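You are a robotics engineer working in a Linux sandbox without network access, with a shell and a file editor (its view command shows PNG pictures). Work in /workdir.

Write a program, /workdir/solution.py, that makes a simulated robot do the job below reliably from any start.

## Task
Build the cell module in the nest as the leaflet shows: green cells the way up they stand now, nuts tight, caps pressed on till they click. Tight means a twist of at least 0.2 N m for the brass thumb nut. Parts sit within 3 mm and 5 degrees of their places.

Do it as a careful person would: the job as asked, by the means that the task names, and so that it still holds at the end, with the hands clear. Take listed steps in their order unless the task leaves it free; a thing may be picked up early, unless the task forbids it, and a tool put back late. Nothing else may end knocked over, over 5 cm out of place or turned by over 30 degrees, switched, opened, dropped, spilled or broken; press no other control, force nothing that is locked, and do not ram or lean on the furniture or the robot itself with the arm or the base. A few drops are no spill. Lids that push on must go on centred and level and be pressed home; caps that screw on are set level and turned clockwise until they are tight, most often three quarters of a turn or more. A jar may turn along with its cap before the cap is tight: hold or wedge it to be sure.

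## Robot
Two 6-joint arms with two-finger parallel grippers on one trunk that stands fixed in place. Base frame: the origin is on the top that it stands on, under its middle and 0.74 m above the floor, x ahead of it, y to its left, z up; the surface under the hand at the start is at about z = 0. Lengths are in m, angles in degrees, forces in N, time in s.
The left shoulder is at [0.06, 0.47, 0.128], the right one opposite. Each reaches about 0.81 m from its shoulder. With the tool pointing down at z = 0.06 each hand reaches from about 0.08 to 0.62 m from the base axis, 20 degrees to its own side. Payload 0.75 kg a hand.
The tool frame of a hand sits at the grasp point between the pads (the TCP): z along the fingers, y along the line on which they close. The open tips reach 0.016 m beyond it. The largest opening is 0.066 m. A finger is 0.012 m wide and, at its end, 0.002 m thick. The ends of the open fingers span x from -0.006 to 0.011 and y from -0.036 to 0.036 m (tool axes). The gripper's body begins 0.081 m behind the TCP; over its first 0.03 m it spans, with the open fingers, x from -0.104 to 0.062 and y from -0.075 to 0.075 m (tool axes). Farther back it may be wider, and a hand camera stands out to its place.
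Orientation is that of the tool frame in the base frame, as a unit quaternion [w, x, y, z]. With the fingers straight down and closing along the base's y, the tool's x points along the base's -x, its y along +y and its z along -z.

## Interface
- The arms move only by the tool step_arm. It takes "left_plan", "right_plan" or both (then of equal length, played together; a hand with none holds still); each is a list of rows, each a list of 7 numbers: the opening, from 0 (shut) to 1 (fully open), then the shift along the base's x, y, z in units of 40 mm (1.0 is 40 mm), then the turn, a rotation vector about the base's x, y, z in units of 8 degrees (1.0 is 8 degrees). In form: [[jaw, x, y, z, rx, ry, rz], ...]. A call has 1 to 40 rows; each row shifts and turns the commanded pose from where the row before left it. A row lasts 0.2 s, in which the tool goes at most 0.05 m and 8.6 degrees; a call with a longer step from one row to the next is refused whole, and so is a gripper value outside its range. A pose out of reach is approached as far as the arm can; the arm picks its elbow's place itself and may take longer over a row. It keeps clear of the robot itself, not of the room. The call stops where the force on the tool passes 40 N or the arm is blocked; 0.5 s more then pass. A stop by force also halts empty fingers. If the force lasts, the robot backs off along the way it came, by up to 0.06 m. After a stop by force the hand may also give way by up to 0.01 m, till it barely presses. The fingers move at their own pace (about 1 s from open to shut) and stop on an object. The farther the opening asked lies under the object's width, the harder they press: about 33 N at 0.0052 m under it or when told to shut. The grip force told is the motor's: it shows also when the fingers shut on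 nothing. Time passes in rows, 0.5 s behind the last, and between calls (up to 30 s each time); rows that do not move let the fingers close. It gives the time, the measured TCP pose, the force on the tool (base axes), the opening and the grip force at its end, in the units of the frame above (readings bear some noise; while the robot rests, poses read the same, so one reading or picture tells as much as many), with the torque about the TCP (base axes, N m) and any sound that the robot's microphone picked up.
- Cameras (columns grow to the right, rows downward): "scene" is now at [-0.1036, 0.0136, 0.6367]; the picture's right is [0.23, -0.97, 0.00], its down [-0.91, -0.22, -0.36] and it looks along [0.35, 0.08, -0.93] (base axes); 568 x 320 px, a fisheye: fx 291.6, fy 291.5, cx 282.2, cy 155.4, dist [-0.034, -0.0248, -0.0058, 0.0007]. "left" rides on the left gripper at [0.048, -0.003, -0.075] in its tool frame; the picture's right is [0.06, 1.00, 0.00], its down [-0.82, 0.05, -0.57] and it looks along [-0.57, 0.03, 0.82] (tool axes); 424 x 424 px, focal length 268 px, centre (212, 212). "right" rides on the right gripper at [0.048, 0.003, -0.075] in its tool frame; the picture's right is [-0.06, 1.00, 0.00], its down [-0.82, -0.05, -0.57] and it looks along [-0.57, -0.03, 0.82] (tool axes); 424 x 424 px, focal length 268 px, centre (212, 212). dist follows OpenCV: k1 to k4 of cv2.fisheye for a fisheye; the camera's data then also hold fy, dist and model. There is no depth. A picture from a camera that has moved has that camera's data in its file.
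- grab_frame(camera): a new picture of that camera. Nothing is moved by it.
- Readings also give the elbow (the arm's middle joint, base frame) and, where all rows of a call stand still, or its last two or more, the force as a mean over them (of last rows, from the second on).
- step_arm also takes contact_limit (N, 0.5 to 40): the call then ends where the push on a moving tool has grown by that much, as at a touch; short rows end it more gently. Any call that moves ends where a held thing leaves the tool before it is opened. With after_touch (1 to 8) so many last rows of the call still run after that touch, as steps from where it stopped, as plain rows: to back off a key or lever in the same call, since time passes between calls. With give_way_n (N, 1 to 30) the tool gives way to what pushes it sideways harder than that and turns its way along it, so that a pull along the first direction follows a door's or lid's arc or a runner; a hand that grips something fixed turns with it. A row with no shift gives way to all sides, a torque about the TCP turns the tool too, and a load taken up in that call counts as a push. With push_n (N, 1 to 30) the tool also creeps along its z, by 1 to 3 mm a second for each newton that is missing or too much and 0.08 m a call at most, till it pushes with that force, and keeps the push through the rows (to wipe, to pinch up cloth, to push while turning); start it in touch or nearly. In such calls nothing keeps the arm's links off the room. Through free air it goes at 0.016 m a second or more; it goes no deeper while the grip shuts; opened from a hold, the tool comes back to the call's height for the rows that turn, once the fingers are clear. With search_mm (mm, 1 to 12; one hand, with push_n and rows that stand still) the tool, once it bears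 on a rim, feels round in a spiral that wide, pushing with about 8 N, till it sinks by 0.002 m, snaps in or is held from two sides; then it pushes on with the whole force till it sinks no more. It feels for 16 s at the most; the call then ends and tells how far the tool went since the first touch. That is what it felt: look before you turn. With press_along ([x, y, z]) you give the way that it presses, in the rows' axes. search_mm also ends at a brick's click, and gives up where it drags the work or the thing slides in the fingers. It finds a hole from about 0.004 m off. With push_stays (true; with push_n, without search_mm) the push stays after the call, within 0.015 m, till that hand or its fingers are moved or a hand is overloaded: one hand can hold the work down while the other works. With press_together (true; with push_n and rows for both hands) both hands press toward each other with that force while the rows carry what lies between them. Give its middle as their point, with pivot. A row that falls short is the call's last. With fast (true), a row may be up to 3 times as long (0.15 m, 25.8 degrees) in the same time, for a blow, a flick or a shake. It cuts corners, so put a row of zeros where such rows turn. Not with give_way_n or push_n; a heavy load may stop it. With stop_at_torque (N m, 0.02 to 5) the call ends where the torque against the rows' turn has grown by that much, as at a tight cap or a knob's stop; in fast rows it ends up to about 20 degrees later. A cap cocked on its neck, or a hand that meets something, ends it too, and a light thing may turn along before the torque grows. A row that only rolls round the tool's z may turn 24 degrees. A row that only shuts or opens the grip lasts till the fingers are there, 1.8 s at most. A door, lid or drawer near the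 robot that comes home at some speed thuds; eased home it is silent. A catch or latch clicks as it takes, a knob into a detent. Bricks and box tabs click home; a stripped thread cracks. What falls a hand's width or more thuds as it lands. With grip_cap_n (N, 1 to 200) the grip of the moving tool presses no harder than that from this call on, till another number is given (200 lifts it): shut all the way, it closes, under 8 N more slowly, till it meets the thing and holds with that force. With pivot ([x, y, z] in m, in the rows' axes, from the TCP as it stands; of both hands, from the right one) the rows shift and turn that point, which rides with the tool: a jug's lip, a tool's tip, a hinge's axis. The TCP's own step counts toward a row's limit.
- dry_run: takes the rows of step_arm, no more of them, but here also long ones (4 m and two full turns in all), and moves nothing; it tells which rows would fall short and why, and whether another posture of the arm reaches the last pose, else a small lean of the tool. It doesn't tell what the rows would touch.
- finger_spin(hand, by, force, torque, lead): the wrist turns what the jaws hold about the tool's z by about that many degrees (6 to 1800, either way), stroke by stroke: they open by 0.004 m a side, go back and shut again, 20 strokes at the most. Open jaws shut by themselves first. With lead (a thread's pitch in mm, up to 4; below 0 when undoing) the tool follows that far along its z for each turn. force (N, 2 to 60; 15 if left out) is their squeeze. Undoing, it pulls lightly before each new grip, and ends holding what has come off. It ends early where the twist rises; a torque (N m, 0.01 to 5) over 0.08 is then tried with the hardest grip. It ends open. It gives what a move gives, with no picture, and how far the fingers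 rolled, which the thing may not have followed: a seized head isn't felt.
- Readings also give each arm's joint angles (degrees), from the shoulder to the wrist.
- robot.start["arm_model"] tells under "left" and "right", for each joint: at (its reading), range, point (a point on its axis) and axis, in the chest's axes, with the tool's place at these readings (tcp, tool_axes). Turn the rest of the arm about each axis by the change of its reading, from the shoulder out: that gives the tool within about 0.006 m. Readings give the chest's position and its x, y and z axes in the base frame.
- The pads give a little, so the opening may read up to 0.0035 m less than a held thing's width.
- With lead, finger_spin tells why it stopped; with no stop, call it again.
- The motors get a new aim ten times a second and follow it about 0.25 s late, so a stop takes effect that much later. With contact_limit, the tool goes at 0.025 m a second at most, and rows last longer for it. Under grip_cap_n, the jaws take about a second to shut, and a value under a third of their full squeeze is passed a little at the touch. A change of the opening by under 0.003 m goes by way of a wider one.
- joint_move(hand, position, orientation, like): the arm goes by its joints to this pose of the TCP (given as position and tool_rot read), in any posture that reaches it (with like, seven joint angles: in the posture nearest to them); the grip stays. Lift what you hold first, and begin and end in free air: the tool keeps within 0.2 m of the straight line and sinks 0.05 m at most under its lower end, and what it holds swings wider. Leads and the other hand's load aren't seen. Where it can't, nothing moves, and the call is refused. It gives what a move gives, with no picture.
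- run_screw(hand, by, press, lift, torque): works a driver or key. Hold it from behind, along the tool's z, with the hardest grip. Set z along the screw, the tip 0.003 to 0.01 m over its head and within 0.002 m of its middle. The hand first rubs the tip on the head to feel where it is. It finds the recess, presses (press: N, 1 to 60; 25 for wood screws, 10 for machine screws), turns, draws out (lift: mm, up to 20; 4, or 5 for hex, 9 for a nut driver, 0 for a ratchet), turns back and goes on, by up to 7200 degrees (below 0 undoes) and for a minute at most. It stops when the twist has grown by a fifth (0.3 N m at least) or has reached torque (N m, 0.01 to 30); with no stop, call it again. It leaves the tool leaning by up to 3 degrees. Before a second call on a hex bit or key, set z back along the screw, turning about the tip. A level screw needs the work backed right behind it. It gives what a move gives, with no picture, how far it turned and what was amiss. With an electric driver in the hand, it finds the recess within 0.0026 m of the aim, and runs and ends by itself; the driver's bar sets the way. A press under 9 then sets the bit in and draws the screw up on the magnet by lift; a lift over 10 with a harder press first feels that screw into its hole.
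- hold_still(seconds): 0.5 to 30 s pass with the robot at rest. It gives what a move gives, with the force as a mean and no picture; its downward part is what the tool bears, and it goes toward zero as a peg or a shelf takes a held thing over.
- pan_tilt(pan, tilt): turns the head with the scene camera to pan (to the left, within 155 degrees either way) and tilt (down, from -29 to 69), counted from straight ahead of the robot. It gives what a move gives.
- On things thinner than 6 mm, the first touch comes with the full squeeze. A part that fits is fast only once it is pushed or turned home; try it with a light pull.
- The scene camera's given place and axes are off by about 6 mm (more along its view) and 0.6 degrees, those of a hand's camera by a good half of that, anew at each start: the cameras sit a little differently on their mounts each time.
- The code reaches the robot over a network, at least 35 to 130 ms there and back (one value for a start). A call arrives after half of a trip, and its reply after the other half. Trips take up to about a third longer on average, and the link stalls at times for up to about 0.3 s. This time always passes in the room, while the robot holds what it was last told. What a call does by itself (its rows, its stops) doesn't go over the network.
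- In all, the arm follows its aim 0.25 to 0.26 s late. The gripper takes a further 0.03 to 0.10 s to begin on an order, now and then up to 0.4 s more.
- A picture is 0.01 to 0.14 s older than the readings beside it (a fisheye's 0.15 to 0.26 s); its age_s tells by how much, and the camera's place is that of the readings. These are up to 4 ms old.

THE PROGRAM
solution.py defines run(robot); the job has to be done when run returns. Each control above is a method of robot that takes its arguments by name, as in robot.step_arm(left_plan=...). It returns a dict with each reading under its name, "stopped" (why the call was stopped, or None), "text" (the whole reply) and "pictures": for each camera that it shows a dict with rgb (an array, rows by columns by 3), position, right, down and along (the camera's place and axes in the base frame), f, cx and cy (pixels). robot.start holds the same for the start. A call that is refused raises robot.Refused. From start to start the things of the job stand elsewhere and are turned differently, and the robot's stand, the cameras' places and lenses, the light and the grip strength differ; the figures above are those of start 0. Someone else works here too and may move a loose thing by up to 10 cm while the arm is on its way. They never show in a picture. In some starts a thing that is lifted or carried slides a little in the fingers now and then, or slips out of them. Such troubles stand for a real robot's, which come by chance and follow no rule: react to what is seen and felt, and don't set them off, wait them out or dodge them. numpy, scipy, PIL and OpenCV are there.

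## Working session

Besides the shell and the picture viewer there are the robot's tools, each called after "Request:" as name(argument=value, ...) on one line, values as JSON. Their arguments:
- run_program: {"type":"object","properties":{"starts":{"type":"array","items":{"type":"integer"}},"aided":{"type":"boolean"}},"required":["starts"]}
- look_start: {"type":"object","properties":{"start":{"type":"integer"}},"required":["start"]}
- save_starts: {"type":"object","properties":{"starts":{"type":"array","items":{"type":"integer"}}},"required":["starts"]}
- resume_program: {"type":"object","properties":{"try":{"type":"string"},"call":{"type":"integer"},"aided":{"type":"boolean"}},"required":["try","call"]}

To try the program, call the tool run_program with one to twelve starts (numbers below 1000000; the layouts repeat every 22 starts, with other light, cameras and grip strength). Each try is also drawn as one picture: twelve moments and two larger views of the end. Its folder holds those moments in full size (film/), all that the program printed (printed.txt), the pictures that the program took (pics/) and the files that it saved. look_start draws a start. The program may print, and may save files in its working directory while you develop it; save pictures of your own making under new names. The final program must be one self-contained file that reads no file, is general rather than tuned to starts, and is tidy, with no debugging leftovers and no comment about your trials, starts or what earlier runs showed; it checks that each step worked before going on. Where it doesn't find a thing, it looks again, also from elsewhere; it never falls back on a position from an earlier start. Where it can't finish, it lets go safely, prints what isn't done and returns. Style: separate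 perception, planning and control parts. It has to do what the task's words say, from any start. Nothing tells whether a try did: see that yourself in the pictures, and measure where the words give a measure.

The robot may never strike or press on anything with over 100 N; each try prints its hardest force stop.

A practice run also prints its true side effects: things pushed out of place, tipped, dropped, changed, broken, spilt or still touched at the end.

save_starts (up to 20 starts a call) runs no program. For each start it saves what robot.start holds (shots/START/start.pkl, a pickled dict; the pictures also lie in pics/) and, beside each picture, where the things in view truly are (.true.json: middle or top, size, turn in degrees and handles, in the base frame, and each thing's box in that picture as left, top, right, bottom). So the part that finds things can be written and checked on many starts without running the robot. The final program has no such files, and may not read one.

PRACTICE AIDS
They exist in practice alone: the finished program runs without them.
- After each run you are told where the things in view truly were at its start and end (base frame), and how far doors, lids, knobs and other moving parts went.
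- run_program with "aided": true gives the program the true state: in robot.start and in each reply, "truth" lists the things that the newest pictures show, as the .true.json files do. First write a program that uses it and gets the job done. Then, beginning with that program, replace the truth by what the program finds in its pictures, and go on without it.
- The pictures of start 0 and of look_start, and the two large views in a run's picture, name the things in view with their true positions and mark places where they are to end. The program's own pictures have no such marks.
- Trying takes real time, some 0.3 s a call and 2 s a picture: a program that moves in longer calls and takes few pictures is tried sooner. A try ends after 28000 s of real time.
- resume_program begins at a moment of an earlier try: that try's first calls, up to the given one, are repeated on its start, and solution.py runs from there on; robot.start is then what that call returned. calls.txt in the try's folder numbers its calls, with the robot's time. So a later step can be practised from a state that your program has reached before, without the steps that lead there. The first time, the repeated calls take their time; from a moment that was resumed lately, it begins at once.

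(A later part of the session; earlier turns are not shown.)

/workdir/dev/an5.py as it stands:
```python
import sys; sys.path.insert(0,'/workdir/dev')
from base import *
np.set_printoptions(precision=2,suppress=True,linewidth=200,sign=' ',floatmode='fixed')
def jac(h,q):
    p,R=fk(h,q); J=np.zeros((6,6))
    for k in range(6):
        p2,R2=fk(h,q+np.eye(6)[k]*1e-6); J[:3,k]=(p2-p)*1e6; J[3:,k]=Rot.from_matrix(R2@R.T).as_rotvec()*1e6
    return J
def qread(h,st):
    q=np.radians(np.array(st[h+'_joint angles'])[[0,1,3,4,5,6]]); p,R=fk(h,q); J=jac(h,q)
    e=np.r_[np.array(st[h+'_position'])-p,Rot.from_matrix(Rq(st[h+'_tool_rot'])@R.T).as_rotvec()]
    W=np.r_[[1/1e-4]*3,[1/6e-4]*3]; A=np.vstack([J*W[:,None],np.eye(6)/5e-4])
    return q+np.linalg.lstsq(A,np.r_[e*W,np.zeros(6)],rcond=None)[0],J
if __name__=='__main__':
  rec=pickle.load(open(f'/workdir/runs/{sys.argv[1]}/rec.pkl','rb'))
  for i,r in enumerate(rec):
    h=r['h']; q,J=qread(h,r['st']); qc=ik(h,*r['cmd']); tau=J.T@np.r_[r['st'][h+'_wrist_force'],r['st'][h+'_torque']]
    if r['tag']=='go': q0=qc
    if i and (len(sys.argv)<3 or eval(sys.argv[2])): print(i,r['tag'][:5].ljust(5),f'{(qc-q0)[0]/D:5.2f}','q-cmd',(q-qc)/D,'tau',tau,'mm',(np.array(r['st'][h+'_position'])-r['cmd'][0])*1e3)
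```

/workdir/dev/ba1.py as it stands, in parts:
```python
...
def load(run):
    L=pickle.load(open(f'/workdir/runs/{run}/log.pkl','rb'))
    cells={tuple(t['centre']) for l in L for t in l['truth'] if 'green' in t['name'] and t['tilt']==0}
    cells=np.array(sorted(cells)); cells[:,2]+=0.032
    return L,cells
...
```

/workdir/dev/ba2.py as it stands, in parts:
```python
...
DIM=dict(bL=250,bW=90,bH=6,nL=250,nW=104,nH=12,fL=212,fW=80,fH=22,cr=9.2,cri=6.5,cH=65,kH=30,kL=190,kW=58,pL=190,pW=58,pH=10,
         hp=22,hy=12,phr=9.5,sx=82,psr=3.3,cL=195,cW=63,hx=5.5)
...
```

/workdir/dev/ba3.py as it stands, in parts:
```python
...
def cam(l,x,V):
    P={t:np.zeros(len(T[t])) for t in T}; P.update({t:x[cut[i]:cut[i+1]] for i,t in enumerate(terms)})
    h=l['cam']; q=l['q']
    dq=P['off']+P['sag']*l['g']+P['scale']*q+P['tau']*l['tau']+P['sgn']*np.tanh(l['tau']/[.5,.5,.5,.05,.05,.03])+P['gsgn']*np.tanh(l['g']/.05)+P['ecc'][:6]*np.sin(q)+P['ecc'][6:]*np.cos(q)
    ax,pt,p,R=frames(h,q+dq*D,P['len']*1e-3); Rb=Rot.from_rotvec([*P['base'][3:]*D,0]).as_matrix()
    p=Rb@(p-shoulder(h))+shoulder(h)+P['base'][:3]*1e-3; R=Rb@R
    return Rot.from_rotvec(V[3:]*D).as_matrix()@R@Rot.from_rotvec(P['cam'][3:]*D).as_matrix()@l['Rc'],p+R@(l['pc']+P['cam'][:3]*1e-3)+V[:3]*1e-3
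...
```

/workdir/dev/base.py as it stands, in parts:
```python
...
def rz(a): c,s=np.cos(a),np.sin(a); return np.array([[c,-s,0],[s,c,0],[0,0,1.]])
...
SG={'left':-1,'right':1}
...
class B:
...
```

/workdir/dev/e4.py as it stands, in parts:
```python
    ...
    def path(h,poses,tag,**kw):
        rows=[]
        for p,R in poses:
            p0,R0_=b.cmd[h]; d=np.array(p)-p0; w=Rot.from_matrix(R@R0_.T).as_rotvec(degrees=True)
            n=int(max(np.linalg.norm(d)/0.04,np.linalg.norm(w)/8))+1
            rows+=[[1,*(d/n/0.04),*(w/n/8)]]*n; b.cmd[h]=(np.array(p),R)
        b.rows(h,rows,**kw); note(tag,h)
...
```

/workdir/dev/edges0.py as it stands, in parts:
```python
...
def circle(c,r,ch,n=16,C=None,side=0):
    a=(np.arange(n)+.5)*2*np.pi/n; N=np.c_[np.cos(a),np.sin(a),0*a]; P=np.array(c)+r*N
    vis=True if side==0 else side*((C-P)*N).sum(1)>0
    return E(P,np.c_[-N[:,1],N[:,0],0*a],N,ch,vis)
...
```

View /workdir/tmp/m.png

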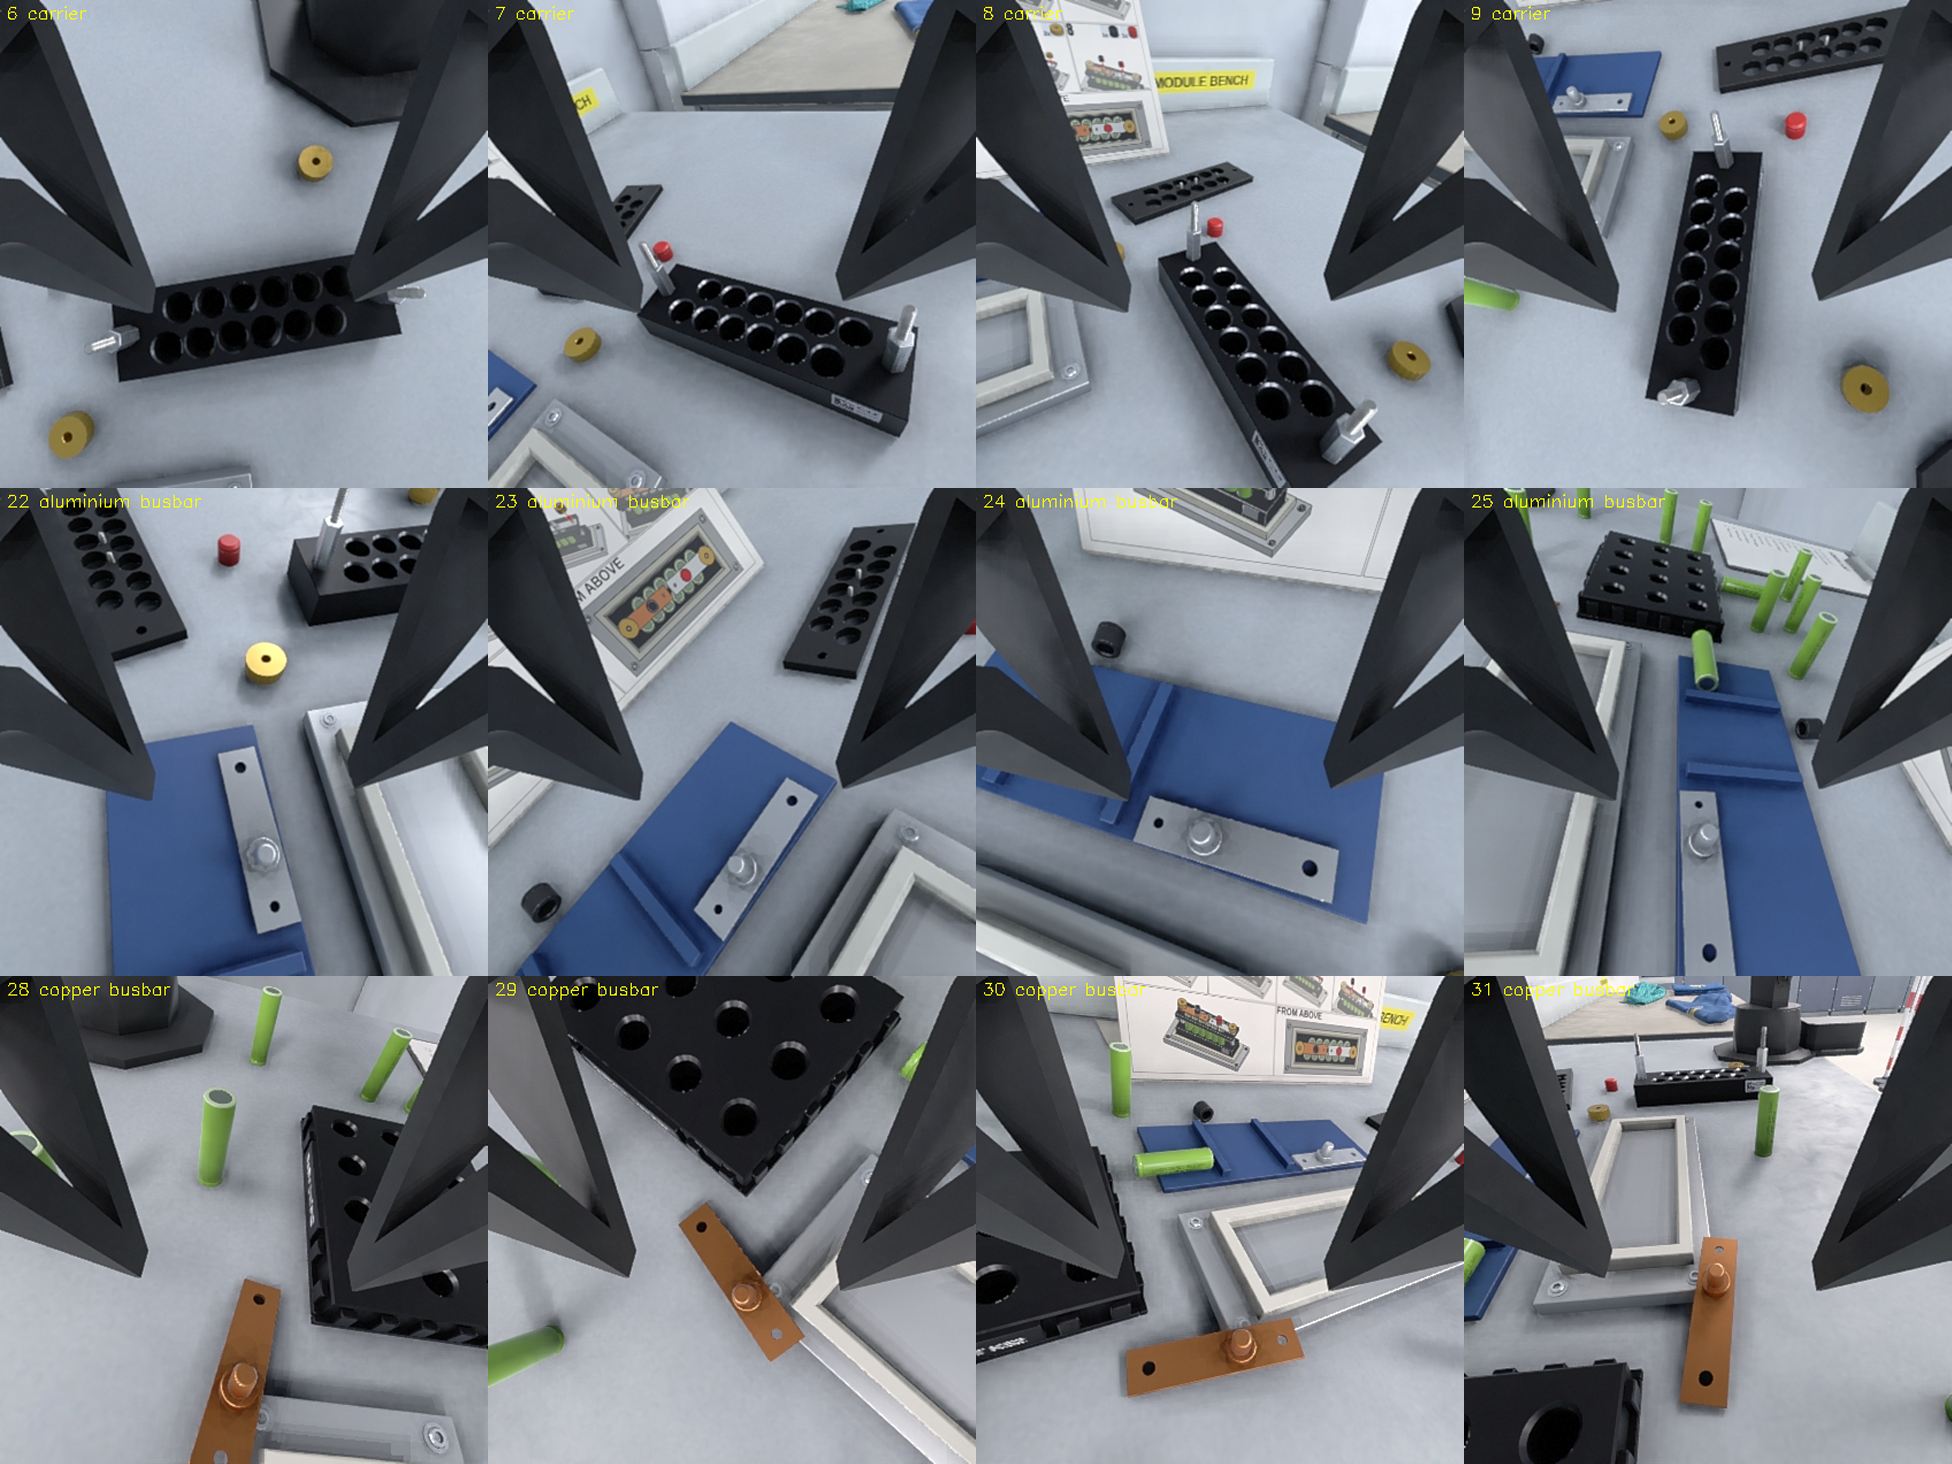

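```bash
cd /workdir; cat > dev/meas.py <<'E'
import sys; sys.path.insert(0,'/workdir/dev'); sys.argv=['x','off,cam,base','1.0']
import ba3,ba2
from ba3 import *
import __main__; __main__.Prob=Prob; __main__.m_cell=m_cell; __main__.m_blue=m_blue; __main__.m_nest=m_nest; __main__.m_carrier=m_carrier; __main__.m_plate=m_plate
prs,dv,bias=pickle.load(open('/workdir/tmp/ba3_1.0.pkl','rb'))
print([ (pr.run,len(pr.Y['left'])) for pr in prs],NX)
out={}
for pr in prs:
    out[pr.run]=dict(views=[dict(cam=l['cam'],tag=l['tag'],rgb=l['pic']['rgb'],R=pr.cam(i)[0],p=pr.cam(i)[1],truth=l['truth'],st=l['st']) for i,l in enumerate(pr.L)],B=[(b['m'].__name__,b['x']) for b in pr.B],Y=pr.Y)
pickle.dump(out,open('/workdir/tmp/calviews.pkl','wb'))
print({k:round(float(v),2) for k,v in zip(DIM,dv)})
for r in out: print(r,out[r]['B'][-4:],{h:out[r]['Y'][h].round(1) for h in SG})
E
python dev/meas.py
```

```text
[('004_start5', 27), ('004_start6', 27), ('005_start4', 27), ('005_start9', 27)] 17
{'bL': 250.96, 'bW': 90.8, 'bH': 5.8, 'nL': 250.55, 'nW': 105.12, 'nH': 11.39, 'fL': 212.45, 'fW': 80.25, 'fH': 21.95, 'cr': 9.43, 'cri': 6.68, 'cH': 65.0, 'kH': 29.73, 'kL': 190.0, 'kW': 58.18, 'pL': 190.0, 'pW': 57.97, 'pH': 9.81, 'hp': 22.08, 'hy': 12.37, 'phr': 10.05, 'sx': 84.26, 'psr': 3.94, 'cL': 192.25, 'cW': 60.59, 'hx': 5.5}
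004_start5 [('m_blue', array([355.1787, -50.1111, -90.0495])), ('m_nest', array([295.0895, -50.1121, -90.1396])), ('m_carrier', array([ 112.1606, -245.1037,   -5.976 ])), ('m_plate', array([ 278., -376.,  -86.]))] {'left': array([ 0.2,  0.7, -0.4, -0.4, -0. , -2.7,  3.9, -2.3, -0.9, -0.1, -0.1,  0.1,  0.4,  1. ,  1.3,  0.2, -0.3, -0. , -0. ,  0.1, -0.1, -0.2,  0.1,  0.3, -0. , -0. ,  0.1]), 'right': array([-0.1, -0.4, -0.8,  0.6,  0.3, -3.8, -2.4, -2. , -0.7, -0. , -0.3, -0.1,  0.7,  2. , -1.9,  0. ,  0.3, -0. ,  0. ,  0.1, -0.2, -0.4,  0. , -0.5, -0.8, -0. , -0.1])}
004_start6 [('m_blue', array([391.0651,  -5.6996, -92.3105])), ('m_nest', array([275.1378,   0.1371, -90.0238])), ('m_carrier', array([ 216.4196, -249.0626,   23.9922])), ('m_plate', array([ 414.358 , -302.1235, -115.3538]))] {'left': array([ 1. ,  0.4, -1.6, -3. ,  0.1,  2.5,  0. , -1.8, -5.3, -0.4,  0. , -0. ,  2.2, -2.2,  2. ,  0.1, -0.6, -0. , -0. ,  0.5,  0.1,  0.4, -0.1, -0.7, -0.2, -0. ,  0. ]), 'right': array([-0.7, -1. , -7.9,  2.2,  2.6,  0.9, -4.1,  1. , -0.8, -0.2,  0. , -0. ,  8.8, -3.6,  1.5, -0.2,  0. , -0. ,  0.1,  2.3, -0.5, -0.4, -0.4, -1.5,  2.3, -0. ,  0.3])}
005_start4 [('m_blue', array([405.0749,  -0.204 , -90.045 ])), ('m_nest', array([274.8706,  -0.2586, -89.9836])), ('m_carrier', array([ 205.6647, -229.9837,    1.4126])), ('m_plate', array([ 439.0023, -289.502 ,  -77.2771]))] {'left': array([-0.7,  0.5, -0.5,  2.1,  0.7,  0.9,  0.1,  1.1,  2.1,  0.2, -0.4, -0. ,  2.1,  1.3,  1.1,  0. ,  0. ,  0. , -0. ,  0.1,  0.2,  0.1,  0.4,  1.3, -1.1,  0. ,  0.3]), 'right': array([ 1. ,  0.3, -2. , -2.5, -1.6, -0.4,  0.5,  3.4, -0.3, -0.1, -0. , -0. , -5.4,  1.1,  2.3, -0.2,  0.2,  0. , -0. ,  0.4,  0.2, -0.4,  0.2,  0.3,  0.1,  0. ,  0.3])}
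005_start9 [('m_blue', array([405.285 ,  -0.0197, -89.9921])), ('m_nest', array([274.983 ,  -0.0357, -90.0266])), ('m_carrier', array([ 217.7643, -279.9898,  -81.4584])), ('m_plate', array([ 446.3937, -345.3495,  119.8966]))] {'left': array([ 1.1, -0.3, -0.4, -3.7,  0.2, -1.1, -4.3, -1.4,  5.2, -0.1, -0.1,  0.1, -0.9, -4. , -0.5,  0.4,  0.2,  0. ,  0. , -0. ,  0.1,  0.3,  0. ,  0. , -0.4,  0. ,  0. ]), 'right': array([ 0.5, -0.1,  0.2, -1.6,  0.4, -5. , -1.3, -0.7,  2.9,  0. , -0.2, -0.1,  3.9,  2. ,  1.8, -0.2,  0.1, -0. , -0. ,  0. ,  0. ,  0.1,  0.1,  0.1, -0.1, -0. , -0. ])}
```

```bash
cd /workdir; sed -i "s/'off,cam,base'/'off,cam,base,len,sag'/" dev/meas.py; python dev/meas.py | head -1; cat > dev/mt.py <<'E'
import sys; sys.path.insert(0,'/workdir/dev')
from base import *
import cv2
CV=pickle.load(open('/workdir/tmp/calviews.pkl','rb'))
def proj(v,P): X=(P-v['p'])@v['R']; return X[...,:2]/X[...,2:]*267.6+211.5
def rectv(v,o,ex,ey,size,res=0.0001,grid=0.005,gamma=0.8):
    u=np.arange(size[0],size[1],res); w=np.arange(size[3],size[2],-res); U,W=np.meshgrid(u,w)
    P=np.array(o)+U[...,None]*np.array(ex)+W[...,None]*np.array(ey); uv=proj(v,P).astype(np.float32)
    im=cv2.remap(v['rgb'][...,::-1],uv[...,0],uv[...,1],cv2.INTER_CUBIC); im=(255*(im/255.)**gamma).astype(np.uint8)
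    if grid:
        for a in np.arange(np.ceil(size[0]/grid),size[1]/grid):
            for b in np.arange(np.ceil(size[2]/grid),size[3]/grid):
                c=(int(round((a*grid-size[0])/res)),int(round((size[3]-b*grid)/res)))
                cv2.circle(im,c,2 if a==0 or b==0 else 1,(0,0,255) if a%2==0 and b%2==0 else (0,255,255),-1)
    return im
E
python - <<'E'
import sys; sys.path.insert(0,'/workdir/dev')
from mt import *
V=CV['005_start4']['views']
for r in ('005_start4','005_start9'):
  print({t['name']:t for v in CV[r]['views'] for t in v['truth'] if 'bus' in t['name']})
t=[t for v in V for t in v['truth'] if 'alum' in t['name']][0]
R=rz(t['yaw']*D)
ims=[rectv(v,[*t['centre'][:2],0.009],R[:,0],R[:,1],(-.055,.055,-.02,.02),0.000125) for v in V if v['tag'].startswith('alu')]
cv2.imwrite('/workdir/tmp/m.png',np.vstack([np.hstack(ims[i:i+2]) for i in (0,2,4)]))
E
```

```text
[('004_start5', 27), ('004_start6', 27), ('005_start4', 27), ('005_start9', 27)] 27
{'aluminium busbar': {'name': 'aluminium busbar', 'centre': [0.373, -0.063, 0.017], 'size': [0.092, 0.022, 0.021], 'yaw': -88.0, 'tilt': 0, 'foot_top_z': [0.006, 0.027]}, 'copper busbar': {'name': 'copper busbar', 'centre': [0.227, 0.139, 0.02], 'size': [0.092, 0.022, 0.021], 'yaw': 78.0, 'tilt': 12, 'foot_top_z': [0.0, 0.04]}}
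{'aluminium busbar': {'name': 'aluminium busbar', 'centre': [0.432, -0.178, 0.011], 'size': [0.092, 0.022, 0.021], 'yaw': 9.0, 'tilt': 0, 'foot_top_z': [0.0, 0.021]}, 'copper busbar': {'name': 'copper busbar', 'centre': [0.458, 0.122, 0.016], 'size': [0.092, 0.022, 0.021], 'yaw': 6.0, 'tilt': 6, 'foot_top_z': [0.0, 0.031]}}
```

View /workdir/tmp/m.png

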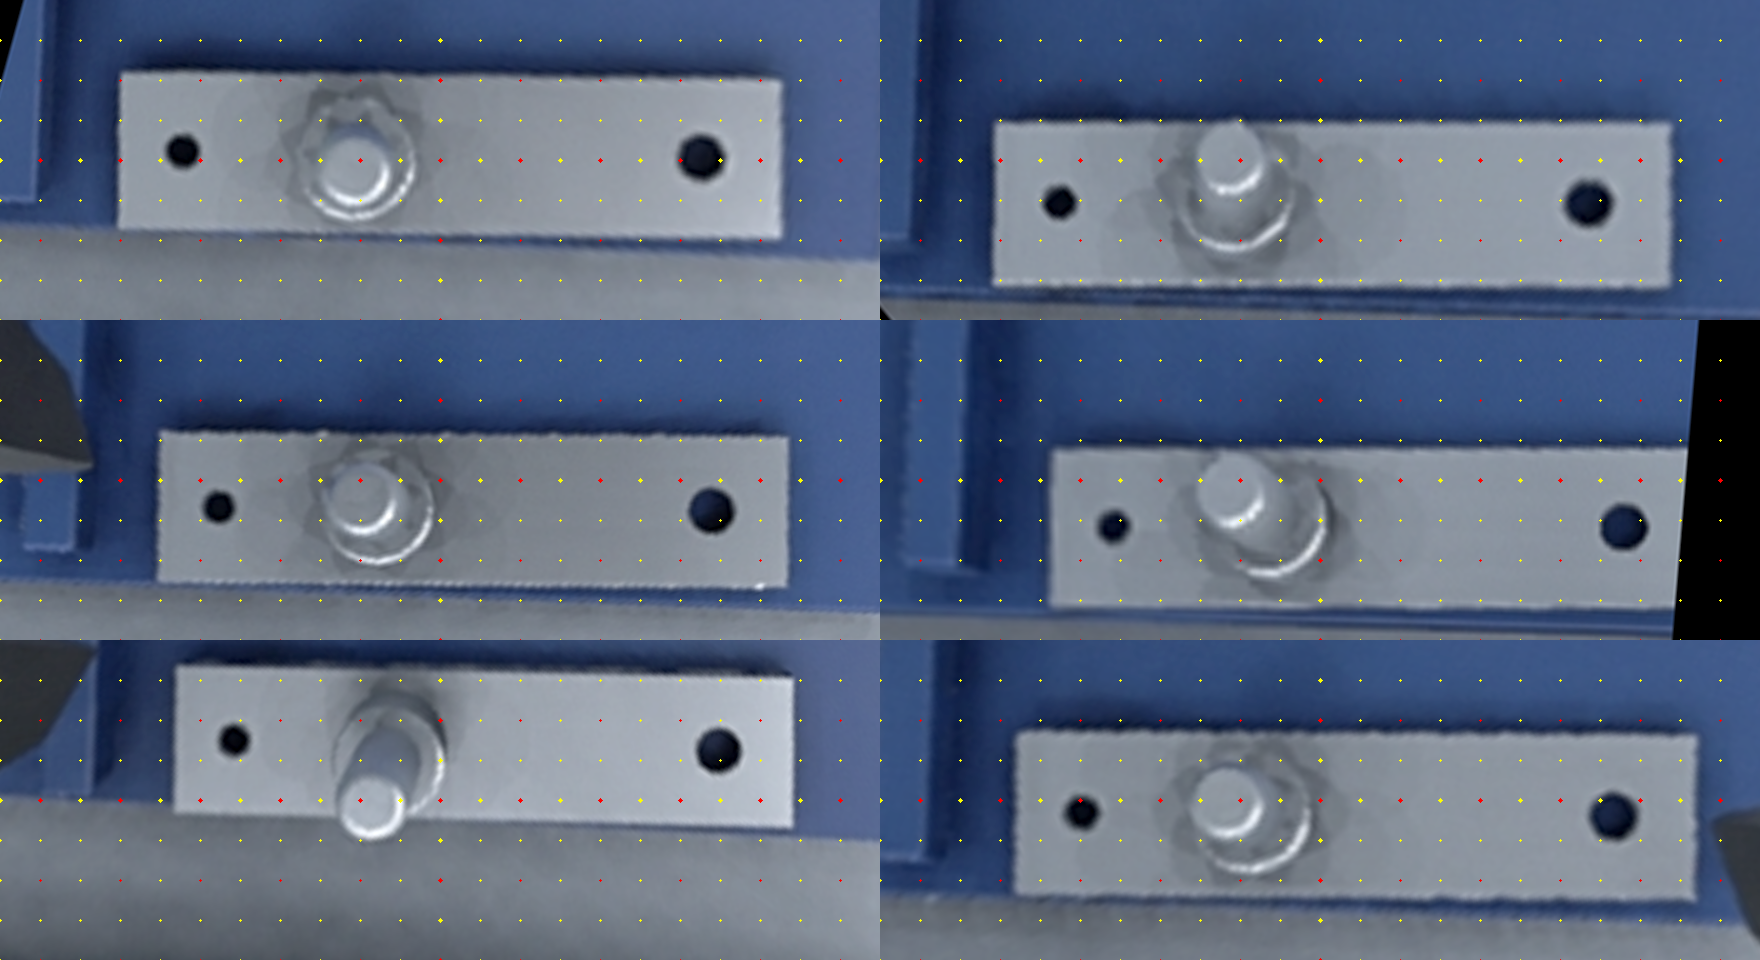

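```bash
cd /workdir; time python dev/ba3.py off,cam,base 1.0 2>&1 | cut -c1-400; sed -i "s/'off,cam,base,len,sag'/'off,cam,base'/" dev/meas.py; python dev/meas.py | head -1; python - <<'E'
import sys; sys.path.insert(0,'/workdir/dev')
from mt import *
V=CV['005_start4']['views']
t=[t for v in V for t in v['truth'] if 'alum' in t['name']][0]
R=rz(t['yaw']*D)
ims=[rectv(v,[*t['centre'][:2],0.009],R[:,0],R[:,1],(-.055,.055,-.02,.02),0.000125) for v in V if v['tag'].startswith('alu')]
cv2.imwrite('/workdir/tmp/m.png',np.vstack([np.hstack(ims[i:i+2]) for i in (0,2,4)]))
E
```

```text
[np.float64(0.1554), np.float64(0.1664), np.float64(0.1653), np.float64(0.1634), np.float64(0.1612), np.float64(0.1604)]
{'bL': 250.9, 'bW': 90.74, 'bH': 5.8, 'nL': 250.52, 'nW': 105.12, 'nH': 11.41, 'fL': 212.44, 'fW': 80.27, 'fH': 21.96, 'cr': 9.43, 'cri': 6.68, 'cH': 65.0, 'kH': 29.73, 'kL': 190.0, 'kW': 58.18, 'pL': 190.0, 'pW': 57.96, 'pH': 9.85, 'hp': 22.08, 'hy': 12.37, 'phr': 10.06, 'sx': 84.25, 'psr': 3.93, 'cL': 192.23, 'cW': 60.56, 'hx': 5.5} {'dark': -0.5, 'bright': -0.04, 'green': -0.68, 'blue': -0.95, 
004_start5 left 0.11 [-0.16  0.51 -0.01 -0.11] V [0.14 0.15 0.16 0.04 0.02 0.03] cam[ 4.  -2.3 -0.9 -0.1 -0.1  0.1] base[ 1.   0.2  0.9  0.1 -0.3]
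004_start5 right -0.1 [ 0.33  0.37  0.08 -0.03] V [0.14 0.12 0.18 0.04 0.03 0.04] cam[-2.6 -2.   0.7 -0.  -0.3 -0.1] base[ 0.3  0.9 -1.   0.1  0.3]
004_start6 left 0.26 [ 0.08  0.6   0.02 -0.05] V [0.17 0.19 0.52 0.07 0.06 0.06] cam[ 0.1 -1.7 -5.7 -0.4 -0.  -0. ] base[ 2.5 -2.4  0.5  0.2 -0.6]
004_start6 right 0.27 [ 0.05  0.88 -0.06 -0.12] V [0.45 0.39 1.25 0.32 0.21 0.06] cam[-4.   1.1 -2.2 -0.3 -0.  -0. ] base[10.8 -1.  -2.2 -0.2 -0.2]
005_start4 left -0.11 [-0.11 -0.86 -0.15  0.08] V [0.2  0.17 0.21 0.04 0.04 0.05] cam[ 0.   1.1  1.2  0.2 -0.4 -0. ] base[ 2.2  1.2  1.5  0.  -0. ]
005_start4 right -0.12 [0.68 0.21 0.04 0.02] V [0.85 0.41 0.39 0.08 0.16 0.09] cam[ 0.7  3.4 -1.4 -0.1 -0.  -0.1] base[-4.5  1.7  0.9 -0.3  0.2]
005_start9 left 0.08 [ 0.05  0.14 -0.13 -0.05] V [0.17 0.14 0.17 0.02 0.03 0.04] cam[-4.2 -1.3  4.8 -0.1 -0.1  0.1] base[-1.  -3.6 -0.8  0.3  0.2]
005_start9 right 0.05 [ 0.02  0.66  0.02 -0.02] V [0.15 0.12 0.24 0.03 0.03 0.04] cam[-1.3 -0.7  2.6  0.  -0.2 -0.1] base[ 4.1  2.2  1.4 -0.3  0.1]
[('004_start5', 17), ('004_start6', 17), ('005_start4', 17), ('005_start9', 17)] 17
real	1m14.268s
user	1m2.462s
sys	0m11.859s
```

View /workdir/tmp/m.png

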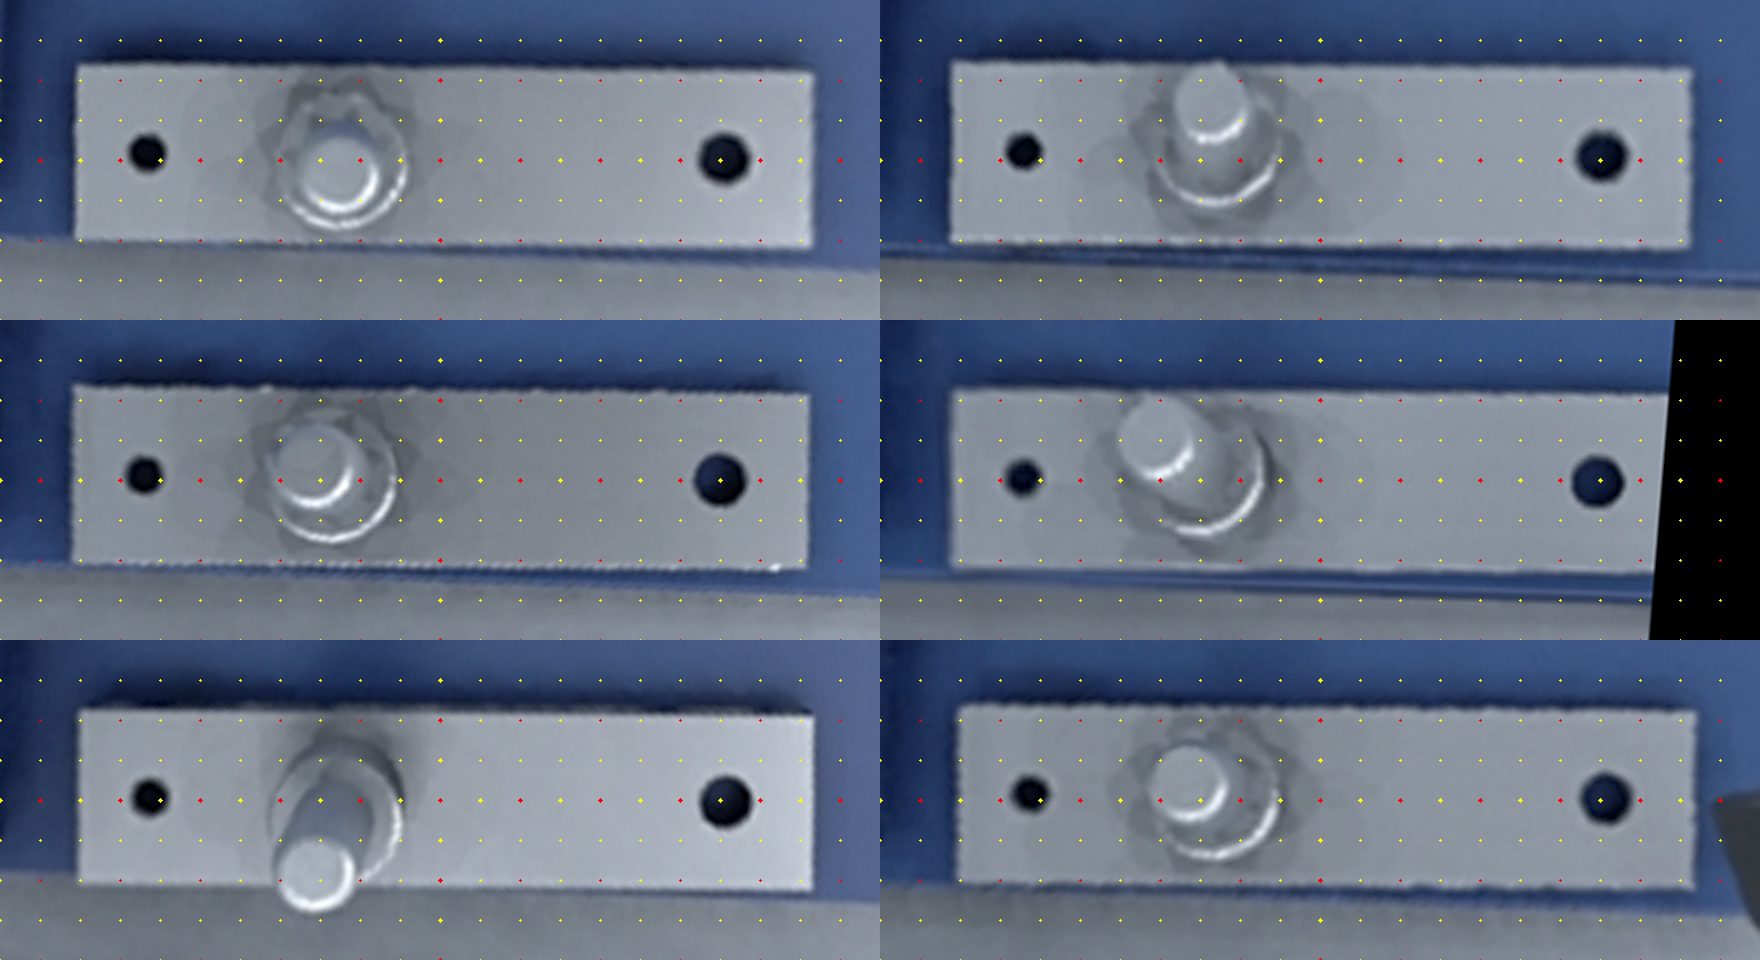

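```bash
cd /workdir; python dev/an5.py 007_start5 "i<75" | cut -c1-75,121-200
```

```text
1 go     0.00 q-cmd [-0.31  1.07 -0.48  0.85  1.06 -0.41] tau [ 0.09 -0.23 0]
2 still  0.00 q-cmd [-0.33  0.98 -0.36  0.89  0.96 -0.38] tau [ 0.47  0.20 0]
3 tri    0.20 q-cmd [-0.54  0.77  0.08  1.16  0.41 -0.60] tau [ 0.12 -0.34 0]
4 tri    0.40 q-cmd [-0.44  0.56 -0.08  0.97  0.26 -0.62] tau [-0.40 -0.39 3]
5 tri    0.60 q-cmd [-0.49  0.36 -0.28  0.88  0.44 -0.69] tau [ 0.13 -0.18 8]
6 tri    0.80 q-cmd [-0.62  0.16 -0.26  0.88  0.44 -0.94] tau [ 0.11 -0.51 5]
7 tri    1.00 q-cmd [-0.65 -0.07 -0.28  1.14  0.58 -0.99] tau [-0.13 -0.52 6]
8 tri    1.20 q-cmd [-0.60 -0.25 -0.09  0.97  0.35 -1.01] tau [ 0.07 -1.04 4]
9 tri    1.40 q-cmd [-0.71 -0.45 -0.28  1.23  0.36 -1.15] tau [-0.39 -0.51 0]
10 tri    1.60 q-cmd [-0.42 -0.63 -0.10  1.04  0.25 -0.73] tau [-0.23 -1.8384]
11 tri    1.40 q-cmd [-0.30 -0.31  0.12  1.16  0.35 -0.52] tau [-0.55 -1.1190]
12 tri    1.20 q-cmd [-0.51 -0.10  0.30  1.36  0.52 -0.68] tau [-0.27  0.2496]
13 tri    1.00 q-cmd [-0.32  0.09  0.14  1.20  0.74 -0.50] tau [ 0.45  0.9484]
14 tri    0.80 q-cmd [-0.21  0.30  0.09  1.17  0.92 -0.31] tau [ 0.22  1.6845]
15 tri    0.60 q-cmd [-0.32  0.50  0.02  1.30  0.85 -0.37] tau [-0.16  1.5368]
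16 tri    0.40 q-cmd [-0.43  0.70  0.12  1.47  0.97 -0.98] tau [ 0.03  2.1203]
17 tri    0.20 q-cmd [-0.35  0.89 -0.19  1.15  1.13 -0.81] tau [ 0.30  2.2510]
18 tri    0.00 q-cmd [-0.50  1.06  0.02  1.28  0.85 -0.92] tau [ 0.17  1.5070]
19 tri   -0.20 q-cmd [-0.39  1.04  0.08  1.16  0.95 -0.80] tau [ 0.11  2.1092]
20 tri   -0.40 q-cmd [-0.57  1.21 -0.23  1.38  1.14 -0.83] tau [ 0.13  3.1776]
21 tri   -0.60 q-cmd [-0.37  1.27 -0.17  1.26  1.18 -0.69] tau [-0.01  1.9810.72]
22 tri   -0.80 q-cmd [-0.47  1.36 -0.30  1.29  1.24 -0.72] tau [-0.00  1.5410.91]
23 tri   -1.00 q-cmd [-0.59  1.19 -0.06  1.44  0.84 -0.90] tau [ 0.03  1.1010.72]
24 tri   -1.20 q-cmd [-0.44  1.19  0.12  1.26  0.86 -0.81] tau [-0.57  1.8711.84]
25 tri   -1.40 q-cmd [-0.39  1.38  0.03  1.17  0.94 -0.84] tau [ 0.10  2.6513.09]
26 tri   -1.60 q-cmd [-0.31  1.19  0.10  1.15  0.73 -0.81] tau [ 0.18  1.6111.76]
27 tri   -1.40 q-cmd [-0.58  0.96 -0.09  1.09  0.55 -0.99] tau [-0.26  0.7939]
28 tri   -1.20 q-cmd [-0.65  0.74 -0.22  1.15  0.66 -1.14] tau [-0.51  1.0164]
29 tri   -1.00 q-cmd [-0.73  0.46 -0.17  1.36  0.46 -1.22] tau [ 0.02 -0.6242]
30 tri   -0.80 q-cmd [-0.68  0.26 -0.19  1.27  0.55 -1.22] tau [-0.10 -0.7961]
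31 tri   -0.60 q-cmd [-0.71  0.09 -0.26  1.25  0.46 -1.31] tau [ 0.19 -0.9538]
32 tri   -0.40 q-cmd [-0.62 -0.15 -0.29  1.09  0.56 -1.21] tau [-0.40 -1.0264]
33 tri   -0.20 q-cmd [-0.54 -0.31 -0.08  0.90  0.44 -1.06] tau [-0.28 -1.5878]
34 tri    0.00 q-cmd [-0.73 -0.51  0.04  1.08  0.29 -0.88] tau [ 0.07 -1.3400]
35 tri    0.20 q-cmd [-0.77 -0.73  0.20  1.15  0.44 -0.89] tau [ 0.19 -0.7180]
36 tri    0.40 q-cmd [-0.51 -0.75  0.40  0.95  0.41 -0.71] tau [ 0.20  0.1887]
37 tri    0.60 q-cmd [-0.48 -0.90  0.21  0.85  0.24 -0.71] tau [-0.10 -1.6332]
38 tri    0.80 q-cmd [-0.50 -0.75  0.03  0.91  0.46 -0.79] tau [-0.00 -2.0805]
39 tri    1.00 q-cmd [-0.56 -0.66  0.01  0.99  0.34 -0.88] tau [-0.06 -0.9346]
40 tri    0.00 q-cmd [-0.28  0.30  0.58  1.23  0.85 -0.49] tau [ 0.22  2.1430]
41 from   0.00 q-cmd [-0.27 -1.04  1.11  1.28  0.04 -0.11] tau [-0.52  1.0740]
42 still  0.00 q-cmd [-0.26 -0.98  1.02  1.27  0.16 -0.23] tau [-0.05  1.1240]
43 dithe  0.00 q-cmd [-0.40  0.16 -0.48  1.10  0.56 -0.71] tau [ 0.07 -0.6210]
44 still  0.00 q-cmd [-0.40  0.16 -0.47  1.18  0.66 -0.74] tau [-0.21 -0.4900]
45 from   0.00 q-cmd [-0.53  1.23  0.23  0.84  0.78 -0.72] tau [ 0.02  2.3712.20]
46 still  0.00 q-cmd [-0.52  1.19  0.00  0.90  0.76 -0.68] tau [ 0.02  3.0210.60]
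47 dithe  0.00 q-cmd [-0.49  0.26 -0.18  0.97  0.67 -0.70] tau [-0.06  1.0660]
48 still  0.00 q-cmd [-0.49  0.25 -0.18  0.97  0.67 -0.70] tau [-0.62  0.7340]
49 from   0.00 q-cmd [-0.31 -0.35 -0.82  0.97  0.94 -0.50] tau [ 0.11 -1.3020]
50 still  0.00 q-cmd [-0.31 -0.26 -0.82  0.99  0.94 -0.50] tau [ 0.02 -1.7650]
51 dithe  0.00 q-cmd [-0.45  0.58 -0.35  1.17  0.67 -0.64] tau [-0.42  1.0240]
52 still  0.00 q-cmd [-0.44  0.58 -0.39  1.17  0.95 -0.61] tau [-0.16  1.7630]
53 from   0.00 q-cmd [-0.53 -0.69  0.42  1.06  0.54 -0.82] tau [ 0.00  1.3010]
54 still  0.00 q-cmd [-0.52 -0.55  0.19  1.09  0.74 -0.81] tau [ 0.09  1.0920]
55 dithe  0.00 q-cmd [-0.48  0.17  0.34  1.06  0.24 -0.74] tau [-0.03 -0.8560]
56 still  0.00 q-cmd [-0.47  0.15  0.40  1.06  0.22 -0.74] tau [-0.15 -0.6670]
57 go     0.00 q-cmd [-0.08 -0.37 -0.99  0.16  0.95 -0.37] tau [ 0.17 -0.0200]
58 still  0.00 q-cmd [-0.05 -0.39 -0.95  0.15  1.05 -0.19] tau [ 0.02 -0.2590]
59 tri    0.20 q-cmd [-0.28 -0.62 -0.80  0.12  0.84 -0.37] tau [ 0.01 -0.3622]
60 tri    0.40 q-cmd [-0.30 -0.84 -0.60  0.06  0.62 -0.50] tau [-0.25 -0.2821]
61 tri    0.60 q-cmd [-0.48 -1.04 -0.69  0.17  0.65 -0.30] tau [ 0.03 -0.6568]
62 tri    0.80 q-cmd [-0.51 -1.27 -0.71  0.19  0.54 -0.28] tau [-0.17 -0.9392]
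63 tri    1.00 q-cmd [-0.42 -1.37 -0.53 -0.00  0.55 -0.25] tau [-0.43 -1.0855]
64 tri    1.20 q-cmd [-0.41 -1.29 -0.58 -0.11  0.64 -0.25] tau [-0.23 -0.9124]
65 tri    1.40 q-cmd [-0.40 -1.48 -0.38 -0.02  0.56 -0.38] tau [-0.13 -0.8121]
66 tri    1.60 q-cmd [-0.60 -1.60 -0.22  0.12  0.35 -0.57] tau [-0.25 -0.9696]
67 tri    1.40 q-cmd [-0.32 -1.21  0.02  0.25  0.74 -0.28] tau [-0.09 -0.0801]
68 tri    1.20 q-cmd [-0.14 -0.94  0.17  0.27  0.95 -0.06] tau [ 0.11  0.8304]
69 tri    1.00 q-cmd [ 0.04 -0.76  0.21  0.45  1.06  0.07] tau [-0.14  0.9595]
70 tri    0.80 q-cmd [ 0.20 -0.58  0.39  0.17  1.05  0.26] tau [-0.09  1.3122]
71 tri    0.60 q-cmd [ 0.03 -0.49  0.50  0.28  0.77  0.13] tau [ 0.03  1.4518]
72 tri    0.40 q-cmd [-0.00 -0.46  0.34  0.30  0.91  0.14] tau [ 0.13  1.2081]
73 tri    0.20 q-cmd [ 0.02 -0.38  0.32  0.39  0.84 -0.16] tau [ 0.39  1.6232]
74 tri    0.00 q-cmd [-0.01 -0.37  0.43  0.50  0.78 -0.16] tau [ 0.17  1.5020]
```

```bash
cd /workdir; python - <<'E'
import sys; sys.path.insert(0,'/workdir/dev')
from mt import *
ims=[]
for run in ('005_start4','005_start9'):
  V=CV[run]['views']; B=dict(CV[run]['B'][-4:]); x=B['m_carrier']
  for s in (-1,1):
    c=np.array([x[0],x[1],0])*1e-3+rz(x[2]*D)@[s*.084,0,0]
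    sc=[]
    for v in V:
        d=c+[0,0,.06]-v['p']; uv=proj(v,c+np.array([[0,0,.03],[0,0,.085]]))
        if v['tag']=='jaw' or (d@v['R'][:,2])<0 or np.abs(uv-212).max()>205: continue
        sc.append((np.hypot(*d[:2])/np.linalg.norm(d)**2,v))
    sc.sort(key=lambda a:-a[0])
    for _,v in sc[:3]:
        d=c-v['p']; ex=np.cross(d,[0,0,1]); ex/=np.linalg.norm(ex)
        ims.append(rectv(v,c,ex,[0,0,1],(-.0125,.0125,.02,.095),0.00015))
cv2.imwrite('/workdir/tmp/m1.png',np.hstack(ims))
ims=[]
for run in ('005_start4','005_start9'):
  V=CV[run]['views']; B=dict(CV[run]['B'][-4:]); x=B['m_plate']
  for s in (-1,1):
    c=np.array([x[0],x[1],0])*1e-3+rz(x[2]*D)@[s*.012,0,0]
    sc=[]
    for v in V:
        d=c+[0,0,.01]-v['p']; uv=proj(v,c+np.array([[0,0,.01],[0,0,.02]]))
        if v['tag']=='jaw' or (d@v['R'][:,2])<0 or np.abs(uv-212).max()>205: continue
        sc.append((np.hypot(*d[:2])/np.linalg.norm(d)**2,v))
    sc.sort(key=lambda a:-a[0])
    for _,v in sc[:3]:
        d=c-v['p']; ex=np.cross(d,[0,0,1]); ex/=np.linalg.norm(ex)
        ims.append(rectv(v,c,ex,[0,0,1],(-.0125,.0125,.0,.03),0.00015,gamma=.6))
a=cv2.imread('/workdir/tmp/m1.png'); b=np.hstack(ims); w=min(a.shape[1],b.shape[1])
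cv2.imwrite('/workdir/tmp/m.png',np.vstack([a[:,:w],b[:,:w]]))
E
```

```text
(no output)
```

View /workdir/tmp/m.png

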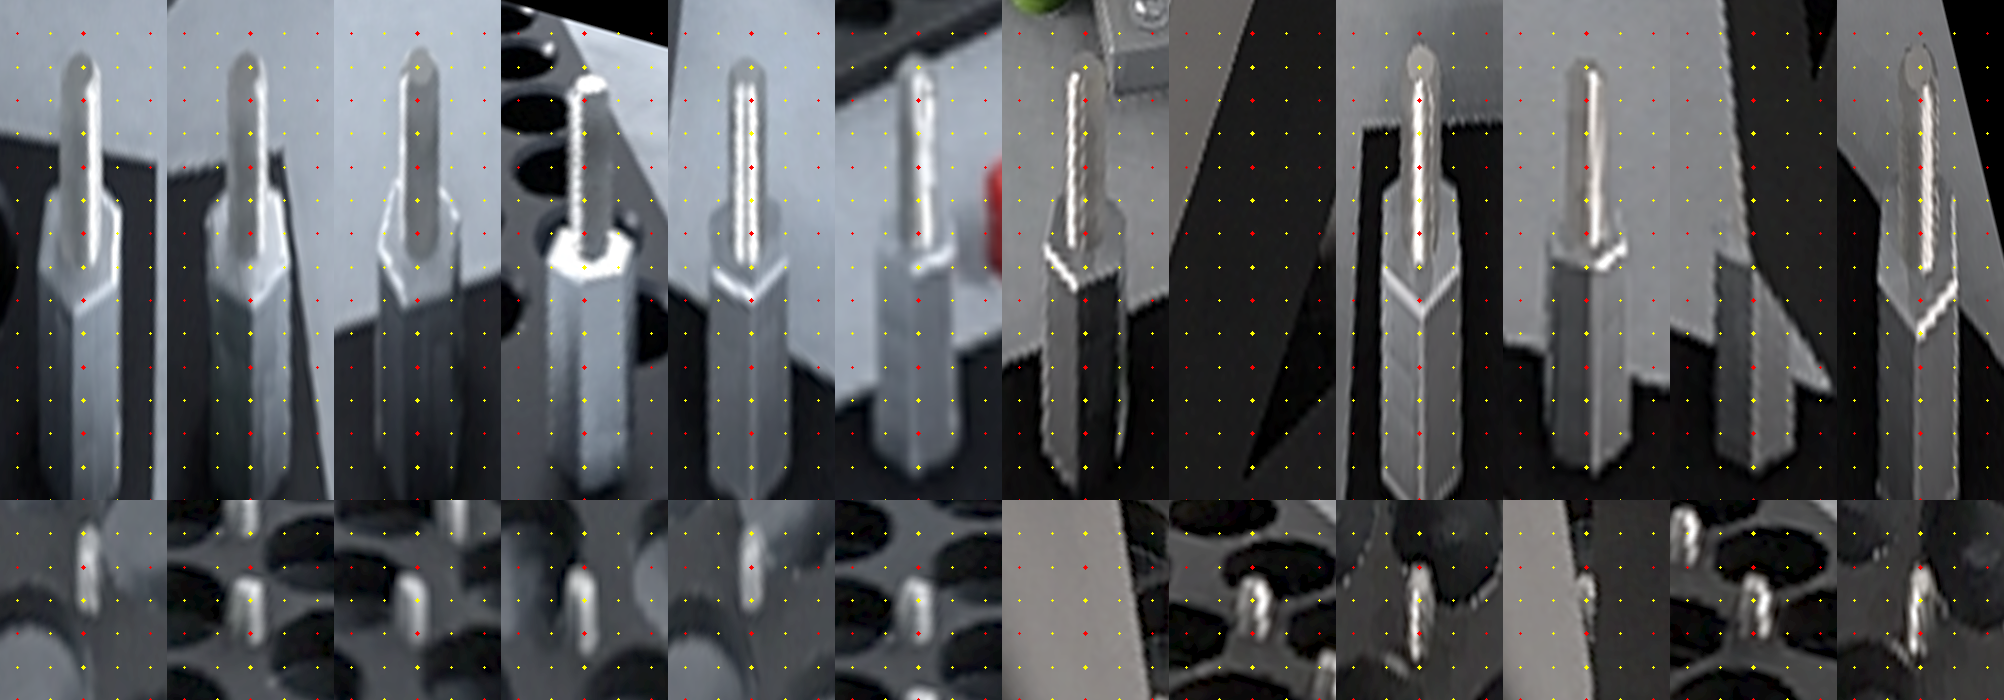

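```bash
cd /workdir; python - <<'E'
import sys; sys.path.insert(0,'/workdir/dev')
from mt import *
from scipy import ndimage as ni
rows=[]
for run in ('005_start4','005_start9'):
  V=[v for v in CV[run]['views'] if v['tag']!='jaw']
  for kind in ('brass','red'):
    acc=0; X,Y=np.meshgrid(np.arange(0.0,.6,.001),np.arange(-.5,.5,.001),indexing='ij'); P=np.stack([X,Y,0*X+.006],-1)
    for v in V:
        im=v['rgb'].astype(np.float32)+5; r,g,b=im.transpose(2,0,1)
        m=((g>1.5*b)&(r>g)&(r<1.45*g)) if kind=='brass' else (r>2.3*g)&(r>2*b)
        uv=proj(v,P).astype(np.float32); acc=acc+cv2.remap(m.astype(np.float32),uv[...,0],uv[...,1],cv2.INTER_LINEAR)*((P-v['p'])@v['R'][:,2]>0)
    acc=cv2.GaussianBlur(acc,(0,0),5)
    for k in range(2 if kind=='brass' else 1):
        i,j=np.unravel_index(acc.argmax(),acc.shape); c=np.array([X[i,j],Y[i,j],0]); print(run,kind,c,acc.max()); acc[max(0,i-30):i+30,j-30:j+30]=0
        sc=[];s2=[]
        for v in V:
            d=c+[0,0,.01]-v['p']; uv=proj(v,c+np.array([[0,0,0],[0,0,.02]]))
            if (d@v['R'][:,2])<0 or np.abs(uv-212).max()>195 or np.ptp(v['rgb'][int(uv[:,1].mean()),int(uv[:,0].mean())].astype(int))<25: continue
            sc.append((np.hypot(*d[:2])/np.linalg.norm(d)**2,v)); s2.append((-d[2]/np.linalg.norm(d)**2,v))
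        sc.sort(key=lambda a:-a[0]); s2.sort(key=lambda a:-a[0]); ims=[]
        for _,v in (sc*4)[:4]:
            d=c-v['p']; ex=np.cross(d,[0,0,1]); ex/=np.linalg.norm(ex)
            ims.append(rectv(v,c,ex,[0,0,1],(-.02,.02,-.01,.03),0.00015))
        for _,v in (s2*3)[:3]: ims.append(rectv(v,c+[0,0,.010 if kind=='brass' else .016],[1,0,0],[0,1,0],(-.02,.02,-.02,.02),0.00015))
        if ims: rows.append(np.hstack(ims))
cv2.imwrite('/workdir/tmp/m.png',np.vstack(rows))
E
```

```text
005_start4 brass [ 0.341 -0.163  0.   ] 17.908827
005_start4 brass [ 0.142 -0.337  0.   ] 8.418825
005_start4 red [ 0.346 -0.279  0.   ] 12.8596115
005_start9 brass [ 0.317 -0.172  0.   ] 15.592065
005_start9 brass [ 0.432 -0.099  0.   ] 12.13514
005_start9 red [0.339 0.081 0.   ] 9.946738
```

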